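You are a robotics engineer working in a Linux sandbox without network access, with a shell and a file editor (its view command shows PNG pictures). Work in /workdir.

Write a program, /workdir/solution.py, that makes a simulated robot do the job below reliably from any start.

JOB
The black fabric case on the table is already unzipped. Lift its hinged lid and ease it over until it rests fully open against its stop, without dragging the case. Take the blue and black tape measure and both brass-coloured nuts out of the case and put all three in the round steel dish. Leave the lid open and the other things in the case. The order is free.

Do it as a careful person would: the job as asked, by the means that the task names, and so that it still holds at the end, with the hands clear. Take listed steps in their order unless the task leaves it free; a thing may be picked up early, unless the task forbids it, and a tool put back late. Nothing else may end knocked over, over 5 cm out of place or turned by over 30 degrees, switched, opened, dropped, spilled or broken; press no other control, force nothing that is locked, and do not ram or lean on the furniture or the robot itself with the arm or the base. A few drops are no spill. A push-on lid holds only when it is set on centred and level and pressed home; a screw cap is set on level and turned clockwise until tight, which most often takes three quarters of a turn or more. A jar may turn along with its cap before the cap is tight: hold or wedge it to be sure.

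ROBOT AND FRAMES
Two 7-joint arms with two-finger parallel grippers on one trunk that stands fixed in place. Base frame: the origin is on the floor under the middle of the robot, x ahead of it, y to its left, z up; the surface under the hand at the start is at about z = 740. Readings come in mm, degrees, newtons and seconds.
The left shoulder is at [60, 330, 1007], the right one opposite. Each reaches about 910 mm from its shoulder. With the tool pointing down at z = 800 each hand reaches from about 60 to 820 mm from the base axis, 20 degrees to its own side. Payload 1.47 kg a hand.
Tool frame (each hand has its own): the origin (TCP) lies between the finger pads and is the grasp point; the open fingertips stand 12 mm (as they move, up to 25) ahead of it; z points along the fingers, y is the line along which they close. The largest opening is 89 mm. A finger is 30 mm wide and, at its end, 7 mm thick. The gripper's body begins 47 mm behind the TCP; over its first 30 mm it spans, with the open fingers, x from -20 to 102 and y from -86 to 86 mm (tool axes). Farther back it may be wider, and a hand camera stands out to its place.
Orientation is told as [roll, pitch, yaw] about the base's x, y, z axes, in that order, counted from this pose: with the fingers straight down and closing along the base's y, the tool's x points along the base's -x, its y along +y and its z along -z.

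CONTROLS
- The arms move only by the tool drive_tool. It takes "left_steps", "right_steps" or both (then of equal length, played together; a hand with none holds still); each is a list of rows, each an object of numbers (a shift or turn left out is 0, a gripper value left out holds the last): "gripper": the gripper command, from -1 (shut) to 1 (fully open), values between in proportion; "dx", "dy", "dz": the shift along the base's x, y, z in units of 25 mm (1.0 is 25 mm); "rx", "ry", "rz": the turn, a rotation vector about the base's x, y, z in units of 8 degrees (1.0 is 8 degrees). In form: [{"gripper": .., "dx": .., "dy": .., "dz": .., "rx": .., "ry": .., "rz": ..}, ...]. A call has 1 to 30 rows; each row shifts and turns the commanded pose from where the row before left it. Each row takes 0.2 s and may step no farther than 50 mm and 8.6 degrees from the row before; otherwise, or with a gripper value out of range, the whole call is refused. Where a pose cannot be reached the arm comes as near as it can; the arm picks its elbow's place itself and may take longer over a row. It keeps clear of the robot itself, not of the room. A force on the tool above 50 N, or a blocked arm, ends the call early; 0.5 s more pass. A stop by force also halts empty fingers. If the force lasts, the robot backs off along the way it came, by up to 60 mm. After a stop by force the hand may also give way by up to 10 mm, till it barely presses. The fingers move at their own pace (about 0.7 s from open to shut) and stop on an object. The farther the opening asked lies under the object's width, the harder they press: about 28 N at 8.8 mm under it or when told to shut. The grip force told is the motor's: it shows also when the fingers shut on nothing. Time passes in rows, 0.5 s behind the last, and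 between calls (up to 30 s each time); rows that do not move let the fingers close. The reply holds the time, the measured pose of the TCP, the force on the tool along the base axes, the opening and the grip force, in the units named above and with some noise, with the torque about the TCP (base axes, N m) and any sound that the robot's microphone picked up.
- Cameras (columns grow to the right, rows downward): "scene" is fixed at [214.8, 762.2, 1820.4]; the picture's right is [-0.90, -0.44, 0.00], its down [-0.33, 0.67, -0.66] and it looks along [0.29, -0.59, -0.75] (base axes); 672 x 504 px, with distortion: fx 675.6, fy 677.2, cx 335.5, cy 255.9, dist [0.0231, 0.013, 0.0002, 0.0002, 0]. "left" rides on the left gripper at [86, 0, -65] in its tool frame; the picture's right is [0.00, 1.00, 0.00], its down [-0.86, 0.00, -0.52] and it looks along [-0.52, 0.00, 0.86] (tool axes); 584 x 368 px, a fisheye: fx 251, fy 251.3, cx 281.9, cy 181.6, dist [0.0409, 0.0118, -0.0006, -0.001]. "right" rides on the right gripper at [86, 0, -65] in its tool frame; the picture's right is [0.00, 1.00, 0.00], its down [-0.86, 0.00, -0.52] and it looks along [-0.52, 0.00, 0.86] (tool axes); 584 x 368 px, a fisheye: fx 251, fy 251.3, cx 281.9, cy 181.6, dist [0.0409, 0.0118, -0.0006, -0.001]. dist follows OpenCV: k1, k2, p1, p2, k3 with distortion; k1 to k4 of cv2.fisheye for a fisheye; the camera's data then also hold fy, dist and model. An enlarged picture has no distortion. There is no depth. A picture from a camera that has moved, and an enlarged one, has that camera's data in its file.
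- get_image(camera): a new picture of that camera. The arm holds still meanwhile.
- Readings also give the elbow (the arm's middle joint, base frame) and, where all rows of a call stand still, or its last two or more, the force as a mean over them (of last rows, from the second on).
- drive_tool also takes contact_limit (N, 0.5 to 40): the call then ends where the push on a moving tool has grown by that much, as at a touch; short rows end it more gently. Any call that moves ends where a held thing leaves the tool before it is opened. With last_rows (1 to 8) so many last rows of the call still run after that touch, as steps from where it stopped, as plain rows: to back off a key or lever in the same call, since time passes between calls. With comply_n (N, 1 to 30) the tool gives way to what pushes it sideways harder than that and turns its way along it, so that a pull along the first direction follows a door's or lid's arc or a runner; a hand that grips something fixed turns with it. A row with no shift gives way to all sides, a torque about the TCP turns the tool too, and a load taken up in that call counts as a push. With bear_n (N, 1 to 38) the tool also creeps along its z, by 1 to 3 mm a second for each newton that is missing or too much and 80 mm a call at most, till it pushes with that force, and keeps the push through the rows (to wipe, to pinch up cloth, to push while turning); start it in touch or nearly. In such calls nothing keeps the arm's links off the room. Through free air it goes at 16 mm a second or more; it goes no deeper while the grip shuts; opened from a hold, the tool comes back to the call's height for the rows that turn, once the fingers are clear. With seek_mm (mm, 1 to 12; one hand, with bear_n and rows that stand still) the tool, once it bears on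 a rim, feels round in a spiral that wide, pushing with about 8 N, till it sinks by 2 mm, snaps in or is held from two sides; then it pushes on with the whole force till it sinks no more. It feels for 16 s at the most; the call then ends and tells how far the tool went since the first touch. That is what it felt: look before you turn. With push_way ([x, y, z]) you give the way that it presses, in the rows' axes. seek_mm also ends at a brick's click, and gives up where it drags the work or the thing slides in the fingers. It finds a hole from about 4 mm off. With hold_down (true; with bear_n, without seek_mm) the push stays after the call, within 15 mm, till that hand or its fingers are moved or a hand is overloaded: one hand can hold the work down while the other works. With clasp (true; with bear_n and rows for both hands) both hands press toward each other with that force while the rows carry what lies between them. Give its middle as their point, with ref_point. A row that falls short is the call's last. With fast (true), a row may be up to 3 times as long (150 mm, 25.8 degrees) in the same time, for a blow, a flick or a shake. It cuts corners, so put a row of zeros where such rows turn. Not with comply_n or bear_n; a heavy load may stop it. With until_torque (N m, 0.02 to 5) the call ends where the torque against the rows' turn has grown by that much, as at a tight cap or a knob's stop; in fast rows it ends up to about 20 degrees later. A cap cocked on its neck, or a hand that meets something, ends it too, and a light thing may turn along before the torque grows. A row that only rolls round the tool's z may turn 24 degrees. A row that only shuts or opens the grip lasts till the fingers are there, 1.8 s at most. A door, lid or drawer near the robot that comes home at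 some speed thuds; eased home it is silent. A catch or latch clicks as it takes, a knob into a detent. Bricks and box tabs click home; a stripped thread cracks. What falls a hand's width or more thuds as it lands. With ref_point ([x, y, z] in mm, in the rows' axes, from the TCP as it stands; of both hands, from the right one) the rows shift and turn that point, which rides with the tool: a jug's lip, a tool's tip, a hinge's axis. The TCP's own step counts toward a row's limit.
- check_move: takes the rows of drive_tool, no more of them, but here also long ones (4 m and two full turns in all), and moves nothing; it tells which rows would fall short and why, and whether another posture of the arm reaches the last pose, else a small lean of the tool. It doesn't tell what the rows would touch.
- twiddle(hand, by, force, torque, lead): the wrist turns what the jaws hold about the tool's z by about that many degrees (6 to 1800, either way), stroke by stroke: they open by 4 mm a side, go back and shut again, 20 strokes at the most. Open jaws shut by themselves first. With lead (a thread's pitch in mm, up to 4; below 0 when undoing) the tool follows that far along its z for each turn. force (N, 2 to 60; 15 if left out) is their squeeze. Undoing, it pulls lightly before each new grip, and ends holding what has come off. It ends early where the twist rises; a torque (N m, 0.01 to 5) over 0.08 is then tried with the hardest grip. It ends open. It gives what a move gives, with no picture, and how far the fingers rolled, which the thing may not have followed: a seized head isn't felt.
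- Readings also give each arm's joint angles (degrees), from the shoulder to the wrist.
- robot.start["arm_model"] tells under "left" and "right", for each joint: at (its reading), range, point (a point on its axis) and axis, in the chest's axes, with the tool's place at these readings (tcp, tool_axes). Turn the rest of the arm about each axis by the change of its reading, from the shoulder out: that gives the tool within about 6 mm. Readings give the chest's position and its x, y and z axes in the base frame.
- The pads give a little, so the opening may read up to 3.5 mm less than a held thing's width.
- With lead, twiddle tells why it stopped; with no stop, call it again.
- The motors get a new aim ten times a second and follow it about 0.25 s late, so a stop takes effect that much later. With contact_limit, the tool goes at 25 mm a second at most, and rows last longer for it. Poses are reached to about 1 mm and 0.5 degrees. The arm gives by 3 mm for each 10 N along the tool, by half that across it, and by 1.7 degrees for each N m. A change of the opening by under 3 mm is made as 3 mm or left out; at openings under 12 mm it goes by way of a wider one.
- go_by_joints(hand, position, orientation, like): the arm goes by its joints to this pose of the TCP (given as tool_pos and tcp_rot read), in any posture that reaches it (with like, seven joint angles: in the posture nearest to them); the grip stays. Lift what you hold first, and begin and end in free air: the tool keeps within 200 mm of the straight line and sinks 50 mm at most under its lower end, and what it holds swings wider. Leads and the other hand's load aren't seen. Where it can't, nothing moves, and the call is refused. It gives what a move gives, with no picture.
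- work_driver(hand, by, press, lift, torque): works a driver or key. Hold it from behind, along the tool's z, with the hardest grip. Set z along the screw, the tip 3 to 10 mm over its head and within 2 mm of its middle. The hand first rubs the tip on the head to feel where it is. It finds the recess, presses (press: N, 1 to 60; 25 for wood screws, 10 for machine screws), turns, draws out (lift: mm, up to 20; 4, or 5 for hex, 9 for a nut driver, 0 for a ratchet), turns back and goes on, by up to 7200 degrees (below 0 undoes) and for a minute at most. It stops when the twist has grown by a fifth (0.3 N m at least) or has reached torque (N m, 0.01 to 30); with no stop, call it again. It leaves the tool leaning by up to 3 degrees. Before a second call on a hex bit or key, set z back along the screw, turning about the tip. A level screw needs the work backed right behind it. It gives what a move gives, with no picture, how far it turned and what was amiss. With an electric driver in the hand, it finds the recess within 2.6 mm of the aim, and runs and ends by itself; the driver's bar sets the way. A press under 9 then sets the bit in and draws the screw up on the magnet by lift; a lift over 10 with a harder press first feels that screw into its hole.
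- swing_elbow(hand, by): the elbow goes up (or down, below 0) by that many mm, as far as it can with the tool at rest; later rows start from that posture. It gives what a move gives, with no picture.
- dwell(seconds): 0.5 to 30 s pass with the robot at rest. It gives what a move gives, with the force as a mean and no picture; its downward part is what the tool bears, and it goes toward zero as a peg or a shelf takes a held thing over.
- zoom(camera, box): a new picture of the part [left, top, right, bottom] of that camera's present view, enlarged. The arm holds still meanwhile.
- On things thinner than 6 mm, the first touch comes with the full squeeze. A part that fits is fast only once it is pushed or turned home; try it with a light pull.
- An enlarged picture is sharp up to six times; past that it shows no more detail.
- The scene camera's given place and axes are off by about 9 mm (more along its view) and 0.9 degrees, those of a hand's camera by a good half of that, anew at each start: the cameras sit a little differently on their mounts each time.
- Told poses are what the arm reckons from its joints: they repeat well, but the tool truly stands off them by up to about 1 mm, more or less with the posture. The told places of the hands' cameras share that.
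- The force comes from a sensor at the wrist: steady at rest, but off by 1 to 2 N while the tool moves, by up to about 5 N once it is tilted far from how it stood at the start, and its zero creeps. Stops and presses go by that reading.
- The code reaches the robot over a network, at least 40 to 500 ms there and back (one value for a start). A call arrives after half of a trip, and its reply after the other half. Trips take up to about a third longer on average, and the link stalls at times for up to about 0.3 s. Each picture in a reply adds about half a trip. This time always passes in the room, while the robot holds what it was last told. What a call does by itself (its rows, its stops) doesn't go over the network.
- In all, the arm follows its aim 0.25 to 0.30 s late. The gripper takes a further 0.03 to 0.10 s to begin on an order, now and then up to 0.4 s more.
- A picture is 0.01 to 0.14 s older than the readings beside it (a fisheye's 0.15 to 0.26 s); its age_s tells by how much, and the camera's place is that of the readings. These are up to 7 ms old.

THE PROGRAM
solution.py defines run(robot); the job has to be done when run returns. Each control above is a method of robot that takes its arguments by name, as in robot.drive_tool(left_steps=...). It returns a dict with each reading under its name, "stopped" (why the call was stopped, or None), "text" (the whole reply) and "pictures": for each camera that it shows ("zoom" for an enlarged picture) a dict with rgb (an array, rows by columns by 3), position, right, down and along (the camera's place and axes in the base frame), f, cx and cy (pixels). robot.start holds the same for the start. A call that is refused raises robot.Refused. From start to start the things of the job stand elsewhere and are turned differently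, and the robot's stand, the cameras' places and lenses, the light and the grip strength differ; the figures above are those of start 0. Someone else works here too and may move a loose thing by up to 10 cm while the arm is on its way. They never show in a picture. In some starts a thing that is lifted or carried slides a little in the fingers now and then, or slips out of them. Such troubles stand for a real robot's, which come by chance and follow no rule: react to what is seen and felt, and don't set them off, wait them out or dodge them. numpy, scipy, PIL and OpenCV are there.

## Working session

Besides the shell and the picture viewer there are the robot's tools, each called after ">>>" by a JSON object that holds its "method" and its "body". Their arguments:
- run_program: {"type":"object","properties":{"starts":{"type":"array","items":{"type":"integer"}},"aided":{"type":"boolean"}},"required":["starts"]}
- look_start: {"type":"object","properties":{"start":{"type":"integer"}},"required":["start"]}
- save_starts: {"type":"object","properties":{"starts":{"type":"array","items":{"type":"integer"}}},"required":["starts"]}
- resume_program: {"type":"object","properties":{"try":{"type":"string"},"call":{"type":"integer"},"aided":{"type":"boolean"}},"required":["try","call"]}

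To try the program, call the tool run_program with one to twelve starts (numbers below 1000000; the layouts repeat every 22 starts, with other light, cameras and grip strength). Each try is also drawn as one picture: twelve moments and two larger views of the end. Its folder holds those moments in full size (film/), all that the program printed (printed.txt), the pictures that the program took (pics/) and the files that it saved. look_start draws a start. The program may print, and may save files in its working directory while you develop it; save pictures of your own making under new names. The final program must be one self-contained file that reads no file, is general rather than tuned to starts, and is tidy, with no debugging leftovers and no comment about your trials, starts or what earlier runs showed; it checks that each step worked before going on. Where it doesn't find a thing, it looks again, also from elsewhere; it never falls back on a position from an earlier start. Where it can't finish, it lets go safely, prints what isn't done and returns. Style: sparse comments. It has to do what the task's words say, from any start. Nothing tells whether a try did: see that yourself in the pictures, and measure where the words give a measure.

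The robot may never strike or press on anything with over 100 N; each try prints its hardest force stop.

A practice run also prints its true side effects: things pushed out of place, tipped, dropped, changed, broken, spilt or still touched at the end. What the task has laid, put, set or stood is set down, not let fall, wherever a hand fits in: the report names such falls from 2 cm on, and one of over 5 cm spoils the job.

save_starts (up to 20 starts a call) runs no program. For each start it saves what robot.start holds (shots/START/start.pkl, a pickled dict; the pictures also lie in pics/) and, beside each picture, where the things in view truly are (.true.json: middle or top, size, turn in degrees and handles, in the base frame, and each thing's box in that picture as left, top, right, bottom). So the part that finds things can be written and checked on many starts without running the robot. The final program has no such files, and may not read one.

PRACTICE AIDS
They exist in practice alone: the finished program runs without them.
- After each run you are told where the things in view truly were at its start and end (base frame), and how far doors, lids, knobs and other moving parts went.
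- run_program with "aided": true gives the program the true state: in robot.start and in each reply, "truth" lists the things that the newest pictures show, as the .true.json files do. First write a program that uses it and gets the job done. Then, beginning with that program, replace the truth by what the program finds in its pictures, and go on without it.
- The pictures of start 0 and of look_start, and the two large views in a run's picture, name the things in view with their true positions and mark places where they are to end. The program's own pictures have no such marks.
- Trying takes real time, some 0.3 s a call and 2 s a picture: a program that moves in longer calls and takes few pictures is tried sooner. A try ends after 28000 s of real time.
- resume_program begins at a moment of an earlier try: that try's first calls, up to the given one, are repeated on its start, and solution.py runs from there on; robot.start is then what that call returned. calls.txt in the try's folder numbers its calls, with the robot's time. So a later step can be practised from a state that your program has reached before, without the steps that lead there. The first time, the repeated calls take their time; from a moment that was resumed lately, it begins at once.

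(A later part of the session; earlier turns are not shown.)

```bash
cd /workdir/dev; wc -l src/*; cat src/1_shapes.py src/2_camera.py
```

```text
  267 src/1_shapes.py
  207 src/2_camera.py
   83 src/2_find.py
  132 src/2_things.py
  106 src/3_hand.py
  153 src/4_plan.py
  948 total
"""Open the zip case and move the tape measure and both brass nuts into the steel dish.

Lengths are in mm, angles in degrees, places in the robot's base frame.
"""
from dataclasses import astuple, dataclass, replace
from itertools import product

import cv2
import numpy as np
from scipy.optimize import least_squares, minimize
from scipy.spatial.transform import Rotation

TABLE = 740.0
UP = np.array([0.0, 0.0, 1.0])
TOOL_DOWN = np.diag([-1.0, 1.0, -1.0])
CAMERA_ON_TOOL = np.array([86.0, 0.0, -65.0])
FULL_OPENING = 89.0


class Trouble(Exception):
    """A step cannot be done."""


# ---------------------------------------------------------------- geometry

def unit(v):
    return v / np.maximum(np.linalg.norm(v, axis=-1, keepdims=True), 1e-9)


def level(angle):
    return np.array([np.cos(np.radians(angle)), np.sin(np.radians(angle)), 0.0])


def azimuth(v):
    return np.degrees(np.arctan2(v[1], v[0]))


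def wrap(angle):
    return (angle + 180.0) % 360.0 - 180.0


def apart(a, b):
    """Horizontal distance."""
    return np.linalg.norm((np.asarray(a)[..., :2] - np.asarray(b)[..., :2]), axis=-1)


def at_height(p, z):
    return np.array([p[0], p[1], z], float)


def spin(rotvec):
    return cv2.Rodrigues(np.radians(np.asarray(rotvec, float)))[0]


def attitude(heading, lean=0.0, towards=0.0):
    """Tool axes with the camera on the side `heading` and the fingers leaning `towards` an azimuth."""
    return spin(lean * level(towards - 90)) @ spin((heading - 180) * UP) @ TOOL_DOWN


def swing_and_heading(axes):
    pivot = np.cross(-UP, axes[:, 2])
    swing = unit(pivot) * np.degrees(np.arctan2(np.linalg.norm(pivot), -axes[2, 2]))
    return swing, azimuth(spin(-swing) @ axes[:, 0])


def circle(radius, count):
    a = np.linspace(0, 2 * np.pi, count, endpoint=False)
    return radius * np.c_[np.cos(a), np.sin(a), np.zeros(count)]


def rounded_rectangle(half, radius, per_corner=5):
    quarter = np.linspace(0, 90, per_corner)
    signs = ((1, 1), (-1, 1), (-1, -1), (1, -1))
    return np.array([np.r_[np.multiply(sign, np.subtract(half, radius)), 0] + radius * level(90 * k + a)
                     for k, sign in enumerate(signs) for a in quarter])


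def box_distance(points, half, radius=0.0):
    q = np.abs(points) - np.asarray(half) + np.asarray(radius)[..., None]
    return np.linalg.norm(np.maximum(q, 0), axis=-1) + np.minimum(q.max(axis=-1), 0) - radius


def extruded(across, along):
    return box_distance(np.stack([across, along], -1) + 1e3, (1e3, 1e3))


def lattice(*ranges):
    return np.array(list(product(*ranges)), float)


# ---------------------------------------------------------------- the things

@dataclass
class Case:
    """Tray and lid; `yaw` is the way of the hinge's axis, about which the lid opens by `angle`."""
    x: float
    y: float
    yaw: float
    angle: float

    HALF = (139.0, 88.0)
    CORNER = 31.5
    RIM, FLOOR, WALL = 27.5, 3.0, 7.0
    HINGE = np.array([0.0, -93.0, 29.0])
    LID_MIDDLE, LID_EDGE, LID_INNER, LID_OUTER = 91.5, 180.0, 1.5, 14.0
    STOP = 170.0

    @property
    def origin(self):
        return np.array([self.x, self.y, TABLE])

    @property
    def axes(self):
        return spin(self.yaw * UP)

    @property
    def hinge(self):
        return self.origin + self.axes @ self.HINGE

    @property
    def lid_axes(self):
        """Columns: along the hinge, towards the free edge, out of the lid's outer face."""
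        return self.axes @ spin([self.angle, 0, 0])

    def bodies(self):
        """Corner points of the tray and of the lid."""
        ring = rounded_rectangle(self.HALF, self.CORNER)
        tray = np.vstack([ring, ring + self.RIM * UP])
        lid = np.vstack([ring + [0, self.LID_MIDDLE, h] for h in (self.LID_INNER, self.LID_OUTER)])
        return [self.origin + tray @ self.axes.T, self.hinge + lid @ self.lid_axes.T]

    def outside(self, points):
        """Horizontal distance from the tray's outer wall, negative within it."""
        return box_distance(((points - self.origin) @ self.axes)[..., :2], self.HALF, self.CORNER)

    def distance(self, points):
        wall = extruded(np.abs(self.outside(points) + self.WALL / 2) - self.WALL / 2, points[..., 2] - TABLE - self.RIM)
        q = (points - self.hinge) @ self.lid_axes - [0, self.LID_MIDDLE, (self.LID_INNER + self.LID_OUTER) / 2]
        lid = extruded(box_distance(q[..., :2], self.HALF, self.CORNER),
                       np.abs(q[..., 2]) - (self.LID_OUTER - self.LID_INNER) / 2)
        return np.minimum(wall, lid)

    def lid_surface(self, p):
        """Height of the open lid's inner face at p, or None beside the lid."""
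        normal = self.lid_axes[:, 2]
        if normal[2] > -0.9:
            return None
        q = p + UP * (self.LID_INNER - (p - self.hinge) @ normal) / normal[2]
        inside = box_distance(((q - self.hinge) @ self.lid_axes)[:2] - [0, self.LID_MIDDLE], self.HALF, self.CORNER) < 0
        return q[2] if inside else None


@dataclass
class Dish:
    x: float
    y: float

    RIM_RADIUS, FLOOR_RADIUS, RIM, FLOOR = 74.0, 61.0, 41.5, 13.5

    @property
    def origin(self):
        return np.array([self.x, self.y, TABLE])

    def bodies(self):
        return [self.origin + np.vstack([circle(self.RIM_RADIUS, 48) + self.RIM * UP, circle(self.FLOOR_RADIUS + 1, 48)])]

    def holds(self, thing):
        return apart(thing.centre, self.origin) < self.FLOOR_RADIUS and thing.bottom < TABLE + self.FLOOR + 15

    def distance(self, points):
        z = points[..., 2] - TABLE
        wall = np.interp(z, [self.FLOOR, self.RIM], [self.FLOOR_RADIUS, self.RIM_RADIUS - 3]) + 2
        return extruded(np.abs(apart(points, self.origin) - wall) - 2, z - self.RIM - 1)


@dataclass(eq=False)
class Thing:
    """A nut or the tape measure; `axes` are the tape's front, its top and its label's normal, or end in a nut's bore."""
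    kind: str
    centre: np.ndarray
    axes: np.ndarray

    HALVES = {"tape": np.array([36.0, 33.5, 16.0]), "nut": np.array([11.5, 11.5, 5.5])}
    ROUNDING = {"tape": (32.0, 5.0), "nut": (11.5, 11.5)}

    @property
    def half(self):
        return self.HALVES[self.kind]

    @property
    def on_edge(self):
        return abs(self.axes[2, 2]) < 0.7

    @property
    def bottom(self):
        return self.points()[:, 2].min()

    def points(self):
        upper, lower = (rounded_rectangle(self.half[:2], radius, 4) for radius in self.ROUNDING[self.kind])
        ring = np.vstack([upper[:8], lower[8:]])
        return self.centre + np.vstack([ring + s * self.half[2] * UP for s in (-1, 0, 1)]) @ self.axes.T

    def distance(self, points):
        q = (points - self.centre) @ self.axes
        radius = np.where(q[..., 1] > 0, *self.ROUNDING[self.kind])
        return extruded(box_distance(q[..., :2], self.half[:2], radius), np.abs(q[..., 2]) - self.half[2])


def floor_height(p, case, dish):
    """Height of what a thing would lie on at p."""
    if dish and apart(p, dish.origin) < Dish.RIM_RADIUS - 5:
        return TABLE + Dish.FLOOR
    if case.outside(p) < 0:
        return TABLE + Case.FLOOR
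    return case.lid_surface(p) or TABLE


def clearance(points, obstacles):
    return np.min([o.distance(points).min(axis=-1) for o in obstacles], axis=0)


# ---------------------------------------------------------------- the gripper, in tool axes

def link_angle(opening):
    return np.arccos((opening / 2 - 9) / 55)


def fingertip(opening):
    """How far the fingertips stand ahead of the TCP."""
    return 55 * np.sin(link_angle(opening)) - 29.9


def finger_bodies(opening):
    """Corner points of the pad, its plate and the bar behind it, for both fingers."""
    y, z = opening / 2, fingertip(opening) - 2.0
    pad = lattice((-13.7, 13.7), (y - 0.4, y + 3), (z - 37, z))
    plate = lattice((-15.7, 15.7), (y + 0.7, y + 6.8), (z - 37, z))
    bar = lattice((-8, 8), (y + 4, y + 13.5), (z - 37, z - 9.3))
    return [part * [1, side, 1] for side in (-1, 1) for part in (pad, plate, bar)]


def knuckle(opening):
    a = link_angle(opening) - np.radians(25.5)
    return 35 + 57 * np.cos(a), 57 * np.sin(a) - 91


def gripper_bodies(opening):
    """What the hand's own camera sees of the gripper."""
    y, z = opening / 2, fingertip(opening)
    out, back = knuckle(opening)
    links = np.vstack([lattice((-16, 16), (y, y + 25), (z - 40,)), lattice((-10, 10), (y + 6, y + 22), (z - 33,)),
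                       lattice((-12, 12), (out + 8,), (back + 6,)), lattice((-16, 16), (8, out), (back - 12,))])
    return finger_bodies(opening) + [links, links * [1, -1, 1], lattice((-30, 27), (-50, 50), (-75, -47))]


def gripper_points(opening):
    y, z = opening / 2, fingertip(opening)
    links = np.linspace((y + 17, z - 45), knuckle(opening), 4)
    side = np.vstack([
        lattice((-16, -8, 0, 8, 16), (y, y + 7), z - np.array([0, 8, 16, 26, 39])),
        lattice((-8, 8), (y + 13.5,), z - np.array([8, 16, 26, 39])),
        [(x, *link) for x in (-7, 7) for link in links],
        lattice((-25, 0, 25), (8, 30, 50), (-47, -80)),
        lattice((-55,), (17,), (-80, -120)),
        lattice((-38, 0, 38), (45,), (-150, -200)),
        [(94, 13, -62), (109, 13, -85), (75, 13, -75)]])
    return np.vstack([side, side * [1, -1, 1]])
# ---------------------------------------------------------------- pictures

WOOD = np.array([1.08, 1.0, 0.895])


class View:
    """A picture with the camera that took it; `mount` corrects the told place and axes, `tint` the colours."""

    def __init__(self, picture, mount=np.zeros(6), tint=1.0):
        told = np.c_[picture["right"], picture["down"], picture["along"]]
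        self.place, self.axes = picture["position"] + told @ mount[:3], told @ spin(mount[3:])
        self.focal = np.array([picture["f"], picture.get("fy", picture["f"])])
        self.centre = np.array([picture["cx"], picture["cy"]])
        self.rgb = (picture["rgb"] / tint).astype(np.float32)
        self.grey = self.rgb.mean(axis=2)
        self.usable = np.ones(self.grey.shape, np.uint8)
        self.angles, k = np.linspace(0, 1.5, 600), np.r_[picture.get("dist", ()), np.zeros(5)]
        if picture.get("model") == "fisheye":
            self.radii = self.angles * np.polyval([*k[3::-1], 1], self.angles ** 2)
            height, width = self.grey.shape
            self.usable = cv2.circle(0 * self.usable, (width // 2, height // 2), int(0.48 * width), 1, -1)
        else:
            self.radii = np.tan(self.angles) * np.polyval([*np.abs(k[[4, 1]]), k[0], 1], np.tan(self.angles) ** 2)

    def warmth(self):
        """High on wood, low on steel and on dark things."""
        return np.maximum(1.6 * self.rgb[..., 0] - self.rgb[..., 2], 0)

    def yellowness(self):
        r, g, b = cv2.split(cv2.GaussianBlur(self.rgb, (0, 0), 0.8))
        return (np.minimum(r, g) - b) / (np.maximum(r, g) + 12)

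    def blueness(self):
        r, g, b = cv2.split(cv2.GaussianBlur(self.rgb, (0, 0), 0.6))
        return (b - np.maximum(r, 0.9 * g)) / (b + 25)

    def cast(self):
        """The colour cast, judged by the table's wood."""
        pixels = self.project(lattice(np.arange(300, 1000, 10), np.arange(-500, 501, 10), (TABLE,)))
        colours = sample(self.rgb, pixels[self.sees(pixels)])
        colours = colours[(colours.max(axis=1) < 250) & (colours[:, 1] > 0.65 * np.percentile(self.grey, 85))]
        if len(colours) < 50:
            return np.ones(3)
        return np.clip(np.median(colours / colours[:, 1:2], axis=0) / WOOD, 0.88, 1.12)

    def project(self, points):
        q = (points - self.place) @ self.axes
        radius = np.interp(np.arctan2(np.linalg.norm(q[..., :2], axis=-1), q[..., 2]), self.angles, self.radii)
        return self.centre + self.focal * unit(q[..., :2]) * radius[..., None]

    def rays(self, pixels):
        q = (pixels - self.centre) / self.focal
        angle = np.interp(np.linalg.norm(q, axis=-1), self.radii, self.angles)[..., None]
        return np.concatenate([unit(q) * np.sin(angle), np.cos(angle)], -1) @ self.axes.T

    def at_height(self, pixels, z):
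        rays = self.rays(pixels)
        return self.place + rays * ((z - self.place[2]) / np.minimum(rays[..., 2:], -1e-3))

    def sees(self, pixels):
        return sample(self.usable.astype(np.float32), pixels) > 0.99

    def hull(self, body):
        """The corners of a convex body that make its outline, in order."""
        return cv2.convexHull(self.flatten(body, body.mean(axis=0)).astype(np.float32), returnPoints=False).ravel()

    def flatten(self, points, towards):
        """A projection that keeps straight lines straight."""
        along = unit(towards - self.place)
        right = unit(np.cross(self.axes[:, 1], along))
        q = (points - self.place) @ np.c_[right, np.cross(along, right), along]
        return q[:, :2] / np.maximum(q[:, 2:], 1.0)

    def covers(self, body, points):
        corners = self.flatten(body[self.hull(body)], body.mean(axis=0))
        sides, to = np.roll(corners, -1, axis=0) - corners, self.flatten(points, body.mean(axis=0))[:, None] - corners
        return (sides[:, 0] * to[..., 1] - sides[:, 1] * to[..., 0] > 0).all(axis=1)

    def paint(self, bodies, margin=0):
        mask = np.zeros_like(self.usable)
        for body in bodies:
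            corners = body[self.hull(body)]
            border = np.linspace(corners, np.roll(corners, -1, axis=0), 6, axis=1).reshape(-1, 3)
            cv2.fillPoly(mask, [np.round(self.project(border)).astype(np.int32)], 1)
        return cv2.dilate(mask, np.ones((2 * margin + 1, 2 * margin + 1), np.uint8))

    def outline(self, bodies, spacing=4.0):
        """The bodies' joint outline as weights of their corners, with its outward normals in the picture."""
        corners = np.vstack(bodies)
        weights, normals, first = [], [], 0
        for body in bodies:
            a = first + self.hull(body)
            b = np.roll(a, -1)
            first += len(body)
            run = np.r_[0, np.cumsum(np.linalg.norm(self.project(corners[b]) - self.project(corners[a]), axis=1))]
            share, side = np.modf(np.interp(np.arange(0, run[-1], spacing), run, np.arange(len(run))))
            a, b = a[side.astype(int)], b[side.astype(int)]
            mix = np.eye(len(corners))[a] * (1 - share[:, None]) + np.eye(len(corners))[b] * share[:, None]
            points = mix @ corners
            tangents = unit(self.project(points + 0.1 * unit(corners[b] - corners[a])) - self.project(points))
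            shown = np.ones(len(points), bool)
            for other in bodies:
                if other is not body:
                    shown &= ~self.covers(other, points)
            weights.append(mix[shown])
            normals.append(tangents[shown, ::-1] * [1, -1])
        return np.vstack(weights), np.vstack(normals)


def sample(image, pixels):
    flat = pixels.reshape(-1, 2).astype(np.float32)
    rows = np.resize(flat, (len(flat) // 1000 + 1, 1000, 2))
    values = cv2.remap(image, rows, None, cv2.INTER_LINEAR).reshape(-1, *image.shape[2:])
    return values[:len(flat)].reshape(*pixels.shape[:-1], *image.shape[2:])


def find_edges(view, image, pixels, normals, reach):
    """Offsets along the normals to where the image steps up, and how clear each step is."""
    offsets = np.arange(-reach - 2, reach + 2.1, 0.5)
    line = pixels[:, None] + offsets[:, None] * normals[:, None]
    along = normals[:, None, ::-1] * [1, -1]
    profile = np.mean([sample(image, line + s * along) for s in (-1.5, 0, 1.5)], axis=0)
    seen = view.sees(line)
    step = (profile[:, 4:] - profile[:, :-4]) * seen[:, 4:] * seen[:, :-4]
    contrast = step / (profile[:, 4:] + profile[:, :-4] + 20)
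    merit = np.sqrt(np.maximum(step * contrast, 0)) * np.exp(-0.5 * (offsets[2:-2] / (reach + 1)) ** 2)
    row, peak = np.arange(len(pixels)), np.argmax(merit[:, 2:-2], axis=1) + 2
    peak += np.argmax(step[row[:, None], peak[:, None] + [-1, 0, 1]], axis=1) - 1
    before, top, after = (step[row, peak + k] for k in (-1, 0, 1))
    fine = np.clip(0.25 * (after - before) / np.maximum(2 * top - before - after, 1e-3), -0.5, 0.5)
    return offsets[peak + 2] + fine, np.clip(contrast[row, peak] / 0.06 - 0.5, 0, 1) * seen[:, len(offsets) // 2]


@dataclass
class Fit:
    """What was found, and how many points of its outline lie on edges, are in sight, and are there in all."""
    found: object
    matched: float
    seen: int
    total: int

    @property
    def support(self):
        return self.matched / max(self.seen, 0.4 * self.total, 20)

    @property
    def evidence(self):
        return 2 * self.matched - self.seen


def fit_outline(shape, guess, spread, views, image_of, reaches, slack=1.0):
    """Fits the bodies shape(parameters) to the pictures' edges; each picture may be off by `slack` pixels."""
    count = len(guess)
    guess = parameters = np.r_[guess, np.zeros(2 * len(views))]
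    spread = np.r_[spread, np.full(2 * len(views), slack)]
    images = [image_of(view) for view in views]

    def projected(p, weights):
        corners = np.vstack(shape(p[:count]))
        return [view.project(w @ corners) + shift for view, w, shift in zip(views, weights, p[count:].reshape(-1, 2))]

    for reach in reaches:
        weights, normals = zip(*(view.outline(shape(parameters[:count])) for view in views))
        pixels = projected(parameters, weights)
        found = [find_edges(*each, reach) for each in zip(views, images, pixels, normals)]
        offsets, clear = (np.concatenate(part) for part in zip(*found))
        slopes = np.array([((np.vstack(projected(parameters + nudge, weights)) - np.vstack(pixels)) * np.vstack(normals)).sum(axis=1)
                           for nudge in np.diag(spread / 100)]).T * 100
        step = np.zeros(len(guess))
        for scale in np.array([1.0, 0.5, 0.3, 0.3]) * max(reach, 2.5):
            trusted = slopes.T * 0.1 * clear / (1 + ((slopes @ step - offsets) / scale) ** 2)
            step = np.linalg.solve(trusted @ slopes + np.eye(len(guess)), trusted @ offsets + (guess - parameters) / spread)
        parameters = parameters + step * spread
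    seen = sum(view.sees(p).sum() for view, p in zip(views, pixels))
    return Fit(parameters[:count], (clear * (np.abs(slopes @ step - offsets) < 1.5)).sum(), seen, len(clear))


class HandCamera:
    """Learns how a hand's camera sits on its mount from where it shows the open fingers."""

    def __init__(self):
        self.mount, self.casts = np.zeros(6), []
        self.brightest, self.poses = 0, []

    def view(self, picture, place, axes, opening):
        if opening > FULL_OPENING - 1 and len(self.poses) < 6:
            self.learn(picture, place, axes, opening)
        view = View(picture, self.mount, np.median(self.casts or [1.0], axis=0))
        view.usable &= 1 - view.paint([place + body @ axes.T for body in gripper_bodies(opening)], 3)
        return view

    def learn(self, picture, place, axes, opening):
        self.casts.append(View(picture).cast())
        self.brightest = np.maximum(self.brightest, picture["rgb"])
        self.poses.append(np.array([picture["position"] - place, picture["right"], picture["down"], picture["along"]]) @ axes)
        pose = dict(zip(("position", "right", "down", "along"), np.mean(self.poses, axis=0)))
        view = View({**picture, **pose, "rgb": self.brightest})

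        def fingers(mount):
            return [view.place + ((body - view.place) @ view.axes - mount[:3]) @ spin(mount[3:]) @ view.axes.T
                    for body in finger_bodies(opening)]

        fit = fit_outline(fingers, np.zeros(6), (4, 4, 7, 0.2, 0.2, 0.5), [view], lambda v: v.grey,
                          (24, 16, 10, 6, 3, 2), slack=0.01)
        if fit.support > 0.4:
            self.mount = fit.found
        self.support = fit.support
```

```bash
cd /workdir/dev; cat src/2_find.py src/2_things.py
```

```text
# ---------------------------------------------------------------- finding the case and the dish

def peaks(score, count, gap):
    """Indices of the highest values that lie at least `gap` cells apart along the first two axes."""
    score = score.copy()
    for _ in range(count):
        index = np.unravel_index(np.argmax(score), score.shape)
        yield index
        score[tuple(slice(max(i - gap, 0), i + gap + 1) for i in index[:2])] = -np.inf


def fit_case(views, case):
    def made(p):
        return Case(p[0], p[1], wrap(p[2]), np.clip(p[3], 0, Case.STOP + 5))

    fit = fit_outline(lambda p: made(p).bodies(), astuple(case), (30, 30, 10, 10), views, lambda v: v.grey,
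                      (18, 12, 8, 5, 3, 2))
    return replace(fit, found=made(fit.found))


def guess_cases(views, angles):
    """For each lid angle and either way round, where a case would best be dark inside and light around it."""
    cell, border = 12, 30
    xs, ys, zs = np.arange(200, 1050, cell), np.arange(-600, 601, cell), np.arange(6, 240, cell)
    space = lattice(xs, ys, TABLE + zs)
    darkness, looks = 0, 0
    for view in views:
        pixels = view.project(space)
        light = np.percentile(view.grey[view.usable > 0], 85)
        darkness += view.sees(pixels) * np.clip((0.55 - sample(view.grey, pixels) / light) / 0.15, -1, 1)
        looks += view.sees(pixels)
    darkness = (darkness / np.maximum(looks, 1) ** 0.7).reshape(len(xs), len(ys), len(zs))
    darkness = np.pad(darkness.astype(np.float32).transpose(2, 0, 1), ((0, 0), (border, border), (border, border)))
    inner = lattice(np.linspace(-120, 120, 6), (-70, 0, 70), (0,))
    around = rounded_rectangle(np.add(Case.HALF, 22), Case.CORNER + 22, 3)
    around = np.linspace(around, np.roll(around, 1, axis=0), 3, endpoint=False).reshape(-1, 3)
    yaws, guesses = np.arange(0, 360, 6), []
    for angle in angles:
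        score = np.zeros((len(yaws), len(xs), len(ys)), np.float32)
        for (k, yaw), (points, weight) in product(enumerate(yaws), ((inner, 1), (around, -1))):
            case = Case(0, 0, yaw, angle)
            on_lid = case.hinge + (points + [0, Case.LID_MIDDLE, 8]) @ case.lid_axes.T
            points = np.vstack([case.origin + points @ case.axes.T + 12 * UP, on_lid]) - TABLE * UP
            for i, j, h in np.clip(np.round(points / cell + [border, border, -0.5]).astype(int), 0, None):
                score[k] += darkness[h, i:i + len(xs), j:j + len(ys)] * (weight / len(points))
        for _ in range(2):
            k, i, j = np.unravel_index(np.argmax(score), score.shape)
            guesses.append((score[k, i, j], Case(xs[i], ys[j], yaws[k], angle)))
            score[np.abs(wrap(yaws - yaws[k])) < 60] = -np.inf
    return [case for _, case in sorted(guesses, key=lambda guess: -guess[0])]


def best_case(views, guesses):
    return max((fit_case(views, guess) for guess in guesses), key=lambda fit: fit.evidence)


def search_case(views):
    rough = best_case(views, guess_cases(views, (15, 50, 90, 165))).found
    return best_case(views, [rough] + [replace(rough, yaw=wrap(rough.yaw + turn), angle=angle)
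                                       for turn in (0, 180) for angle in range(10, 171, 10)])


def fit_dish(view, dish):
    fit = fit_outline(lambda p: Dish(*p).bodies(), astuple(dish), (10, 10), [view], View.warmth, (8, 5, 3, 2), slack=0.01)
    return replace(fit, found=Dish(*fit.found))


def search_dish(view, middle, radius):
    """Places in order of how well the picture's edges follow a rim about them, with that measure."""
    cell = 2.0
    steps = np.arange(-radius - 80, radius + 81, cell)
    plane = (lattice(steps, steps, (0,)) + at_height(middle, TABLE + Dish.RIM)).reshape(len(steps), len(steps), 3)
    pixels = view.project(plane)
    seen = cv2.erode(view.sees(pixels).astype(np.uint8), np.ones((5, 5), np.uint8))
    image = cv2.GaussianBlur(np.log(sample(view.warmth(), pixels) + 15), (0, 0), 1.0)
    slope = np.gradient(image, axis=0) + 1j * np.gradient(image, axis=1)
    edges = seen * slope ** 2 / (np.abs(slope) ** 2 + 0.02 ** 2)
    spokes = lattice(*2 * [np.arange(-40, 41)]).reshape(81, 81, 2) @ [cell, 1j * cell]
    ring = np.exp(-0.5 * ((np.abs(spokes) - Dish.RIM_RADIUS) / 2.0) ** 2)
    kernel = ring * np.exp(2j * np.angle(spokes)) / ring.sum()
    score = cv2.filter2D(edges.real, -1, kernel.real) + cv2.filter2D(edges.imag, -1, kernel.imag)
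    score[apart(plane, middle) > radius] = 0
    return [(Dish(*plane[index][:2]), score[index]) for index in peaks(score, 3, 15)]
# ---------------------------------------------------------------- finding the nuts and the tape measure

def blobs(mask, least):
    count, labels, stats, _ = cv2.connectedComponentsWithStats(mask.astype(np.uint8))
    return [np.argwhere(labels == k)[:, ::-1] for k in range(1, count) if stats[k, cv2.CC_STAT_AREA] >= least]


def resting_place(view, pixel, lift, case, dish):
    """Where the pixel's ray comes within `lift` of what lies under it."""
    place = view.at_height(pixel, TABLE + 12 + lift)
    for _ in range(3):
        place = view.at_height(pixel, floor_height(place, case, dish) + lift)
    return place


def nuts_in(view, case, dish):
    """(nut, whether it shows whole) for each brass patch of a fitting size."""
    yellow, found = view.yellowness(), []
    for pixels in blobs((yellow > 0.21) & (view.usable > 0), 8):
        place = resting_place(view, pixels.mean(axis=0), 5.5, case, dish)
        shades = yellow[pixels[:, 1], pixels[:, 0]]
        distance = np.linalg.norm(place - view.place)
        if not 0.26 < np.percentile(shades, 80) < 0.44 or distance > 700:
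            continue
        flat = distance * view.flatten(view.place + distance * view.rays(pixels), place)
        along = (flat - flat.mean(axis=0)) @ np.linalg.svd(flat - flat.mean(axis=0), full_matrices=False)[2][0]
        for part in (along < 0, along >= 0) if 32 < np.ptp(along) < 52 else (np.ones(len(flat), bool),):
            narrow, wide = np.sort(cv2.minAreaRect(flat[part].astype(np.float32))[1]) + distance / view.focal[0]
            if 10 < wide < 31 and narrow > max(6, 0.3 * wide):
                moments = cv2.moments(cv2.convexHull(pixels[part].astype(np.float32)))
                middle = np.array([moments["m10"], moments["m01"]]) / max(moments["m00"], 1e-6)
                nut = Thing("nut", resting_place(view, middle, 5.5, case, dish), np.eye(3))
                found.append((nut, bool(wide > 18.5 and narrow > 12 and view.sees(view.project(nut.points())).mean() > 0.85)))
    return found


def tape_marks():
    """The tape measure's surface as small patches: place, normal times area, the face they lie on, and whether blue."""
    disc = lattice(np.arange(-25, 26, 5), np.arange(-25, 26, 5), (0,))
    disc = disc[np.linalg.norm(disc, axis=1) < 26]
    beside_label = disc[(np.abs(disc[:, 0]) > 19) | (np.abs(disc[:, 1] + 2) > 11)]
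    beside_clip = disc[(np.abs(disc[:, 0]) > 11) | (np.abs(disc[:, 1] + 1) > 21)]
    marks = []
    for side, face in ((1, beside_label), (-1, beside_clip)):
        marks += [(p + 17.6 * side * UP, 25 * side * UP, side, True) for p in face]
        marks += [(26.5 * way + 16.4 * side * UP, 20 * way, side, True) for way in circle(1, 24)]
    for angle, across in product((38, 44.5, 51, 57.5), (-6, -2, 2, 6)):
        marks.append((37 * level(angle) + across * UP, 16 * level(angle), 0, True))
    band = [(33.5 * level(a), level(a)) for a in range(0, 181, 10)]
    band += [(33.5 * level(a) + s * level(a + 90), level(a)) for a, steps in
             ((0, range(-30, 0, 6)), (180, range(6, 31, 6)), (270, range(-30, 31, 6))) for s in steps]
    for (p, way), across in product(band, (-12.5, -6, 0, 6, 12.5)):
        if abs(across) > 10 or not 25 < azimuth(p) < 65:
            marks.append((p + across * UP, 34 * way, 0, False))
    places, areas, sides, blue = map(np.array, zip(*marks))
    return places - [1.5, 0, 0], areas, sides, blue


class TapeFinder:
    """Fits the tape measure's blue and black parts to pictures by trying many poses and refining the best."""
    PLACES, AREAS, SIDES, BLUE = tape_marks()
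    STANCES = np.array([spin([90, 0, 0]), spin([90, 0, 0]) @ spin(90 * UP), spin([90, 0, 0]) @ spin(-90 * UP),
                        np.eye(3), spin([180, 0, 0])])

    def __init__(self, views):
        self.views, self.maps = views, []
        self.random = np.random.default_rng(0)
        for view in views:
            blueness = view.blueness()
            blue = np.clip((blueness - 0.14) / 0.12, 0, 1)
            black = np.clip((0.1 - np.abs(blueness + 0.03)) / 0.05, 0, 1) * np.clip((125 - view.grey) / 30, 0, 1)
            self.maps.append((np.dstack([blue, black, np.ones_like(blue)]) * view.usable[..., None]).astype(np.float32))

    def overlap(self, centres, axes, blur):
        """For each pose and patch, the area that shows the right colour and the area in sight."""
        places = centres[:, None] + self.PLACES @ axes.transpose(0, 2, 1)
        shown, area = 0, 0
        for view, colours in zip(self.views, self.maps):
            towards = unit(np.einsum("ni,nij->nj", view.place - centres, axes)[:, None] - self.PLACES)
            facing = np.maximum((towards * self.AREAS).sum(axis=-1), 0) * (towards[..., 2] * self.SIDES > -0.15)
            blue, black, seen = np.moveaxis(sample(cv2.GaussianBlur(colours, (0, 0), blur), view.project(places)), -1, 0)
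            shown, area = shown + facing * np.where(self.BLUE, blue, black), area + facing * seen
        return shown, area

    def refine(self, centres, axes, floor, loose):
        """The best pose near the given ones, and its share of blue; a loose fit may also lean and rise."""
        shape = Thing("tape", np.zeros(3), np.eye(3)).points()
        for size in (8, 6, 4, 3, 2, 1.4, 1, 0.6, 0):
            shown, area = self.overlap(centres, axes, max(size / 4, 0.7))
            gap = centres[:, 2] + (axes[:, 2] @ shape.T).min(axis=1) - floor
            lean = 1 - np.abs(axes[:, 2]).max(axis=1)
            score = (shown - 0.55 * area) @ np.where(self.BLUE, 1.5, 0.5) / len(self.views)
            score -= 12 * np.abs(gap) + 400 * np.sqrt(np.maximum(lean, 0))
            best = np.argsort(-score)[:int(4 + 4 * size)]
            if size == 0:
                break
            pick = np.r_[best, self.random.choice(best, 260)]
            noise = self.random.normal(0, size, (len(pick), 6)) * [0.6, 0.6, 0.3, 1, 1, 1.5]
            noise[:, 2:5] *= loose * (self.random.random((len(pick), 1)) < 0.5)
            noise[:len(best)] = 0
            centres = centres[pick] + noise[:, :3]
            axes = Rotation.from_rotvec(noise[:, 3:], degrees=True).as_matrix() @ axes[pick]
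        k = best[0]
        shares = [shown[k, part].sum() / max(area[k, part].sum(), 200) for part in (self.BLUE, ~self.BLUE)]
        return Thing("tape", centres[k], axes[k]), min(shares), max(shares)

    def track(self, tape):
        return self.refine(tape.centre[None], tape.axes[None], tape.bottom, False)

    def search(self, near, floor, count=1500):
        stances = self.STANCES[self.random.choice(5, count, p=(0.4, 0.1, 0.1, 0.2, 0.2))]
        axes = Rotation.from_rotvec(self.random.uniform(0, 2 * np.pi, (count, 1)) * UP).as_matrix() @ stances
        centres = at_height(near, floor) + self.random.normal(0, 14, (count, 3)) * [1, 1, 0]
        centres[:, 2] += np.abs(axes[:, 2]) @ Thing.HALVES["tape"]
        return self.refine(centres, axes, floor, True)


def blue_places(view, case, dish):
    """Places that show enough blue for the tape measure, the likeliest first."""
    groups = []
    for pixels in blobs((view.blueness() > 0.26) & (view.usable > 0), 12):
        place = resting_place(view, pixels.mean(axis=0), 40, case, dish)
        area = len(pixels) * (np.linalg.norm(place - view.place) / view.focal[0]) ** 2
        if area < 4000 and np.linalg.norm(place - view.place) < 700:
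            groups.append((area, place))
    places = []
    for _, place in sorted(groups, key=lambda group: -group[0]):
        close = [(area, other) for area, other in groups if apart(place, other) < 50]
        areas, others = zip(*close)
        if sum(areas) > 150 and all(apart(place, known) > 60 for known in places):
            places.append(np.average(others, axis=0, weights=areas))
    return places
```

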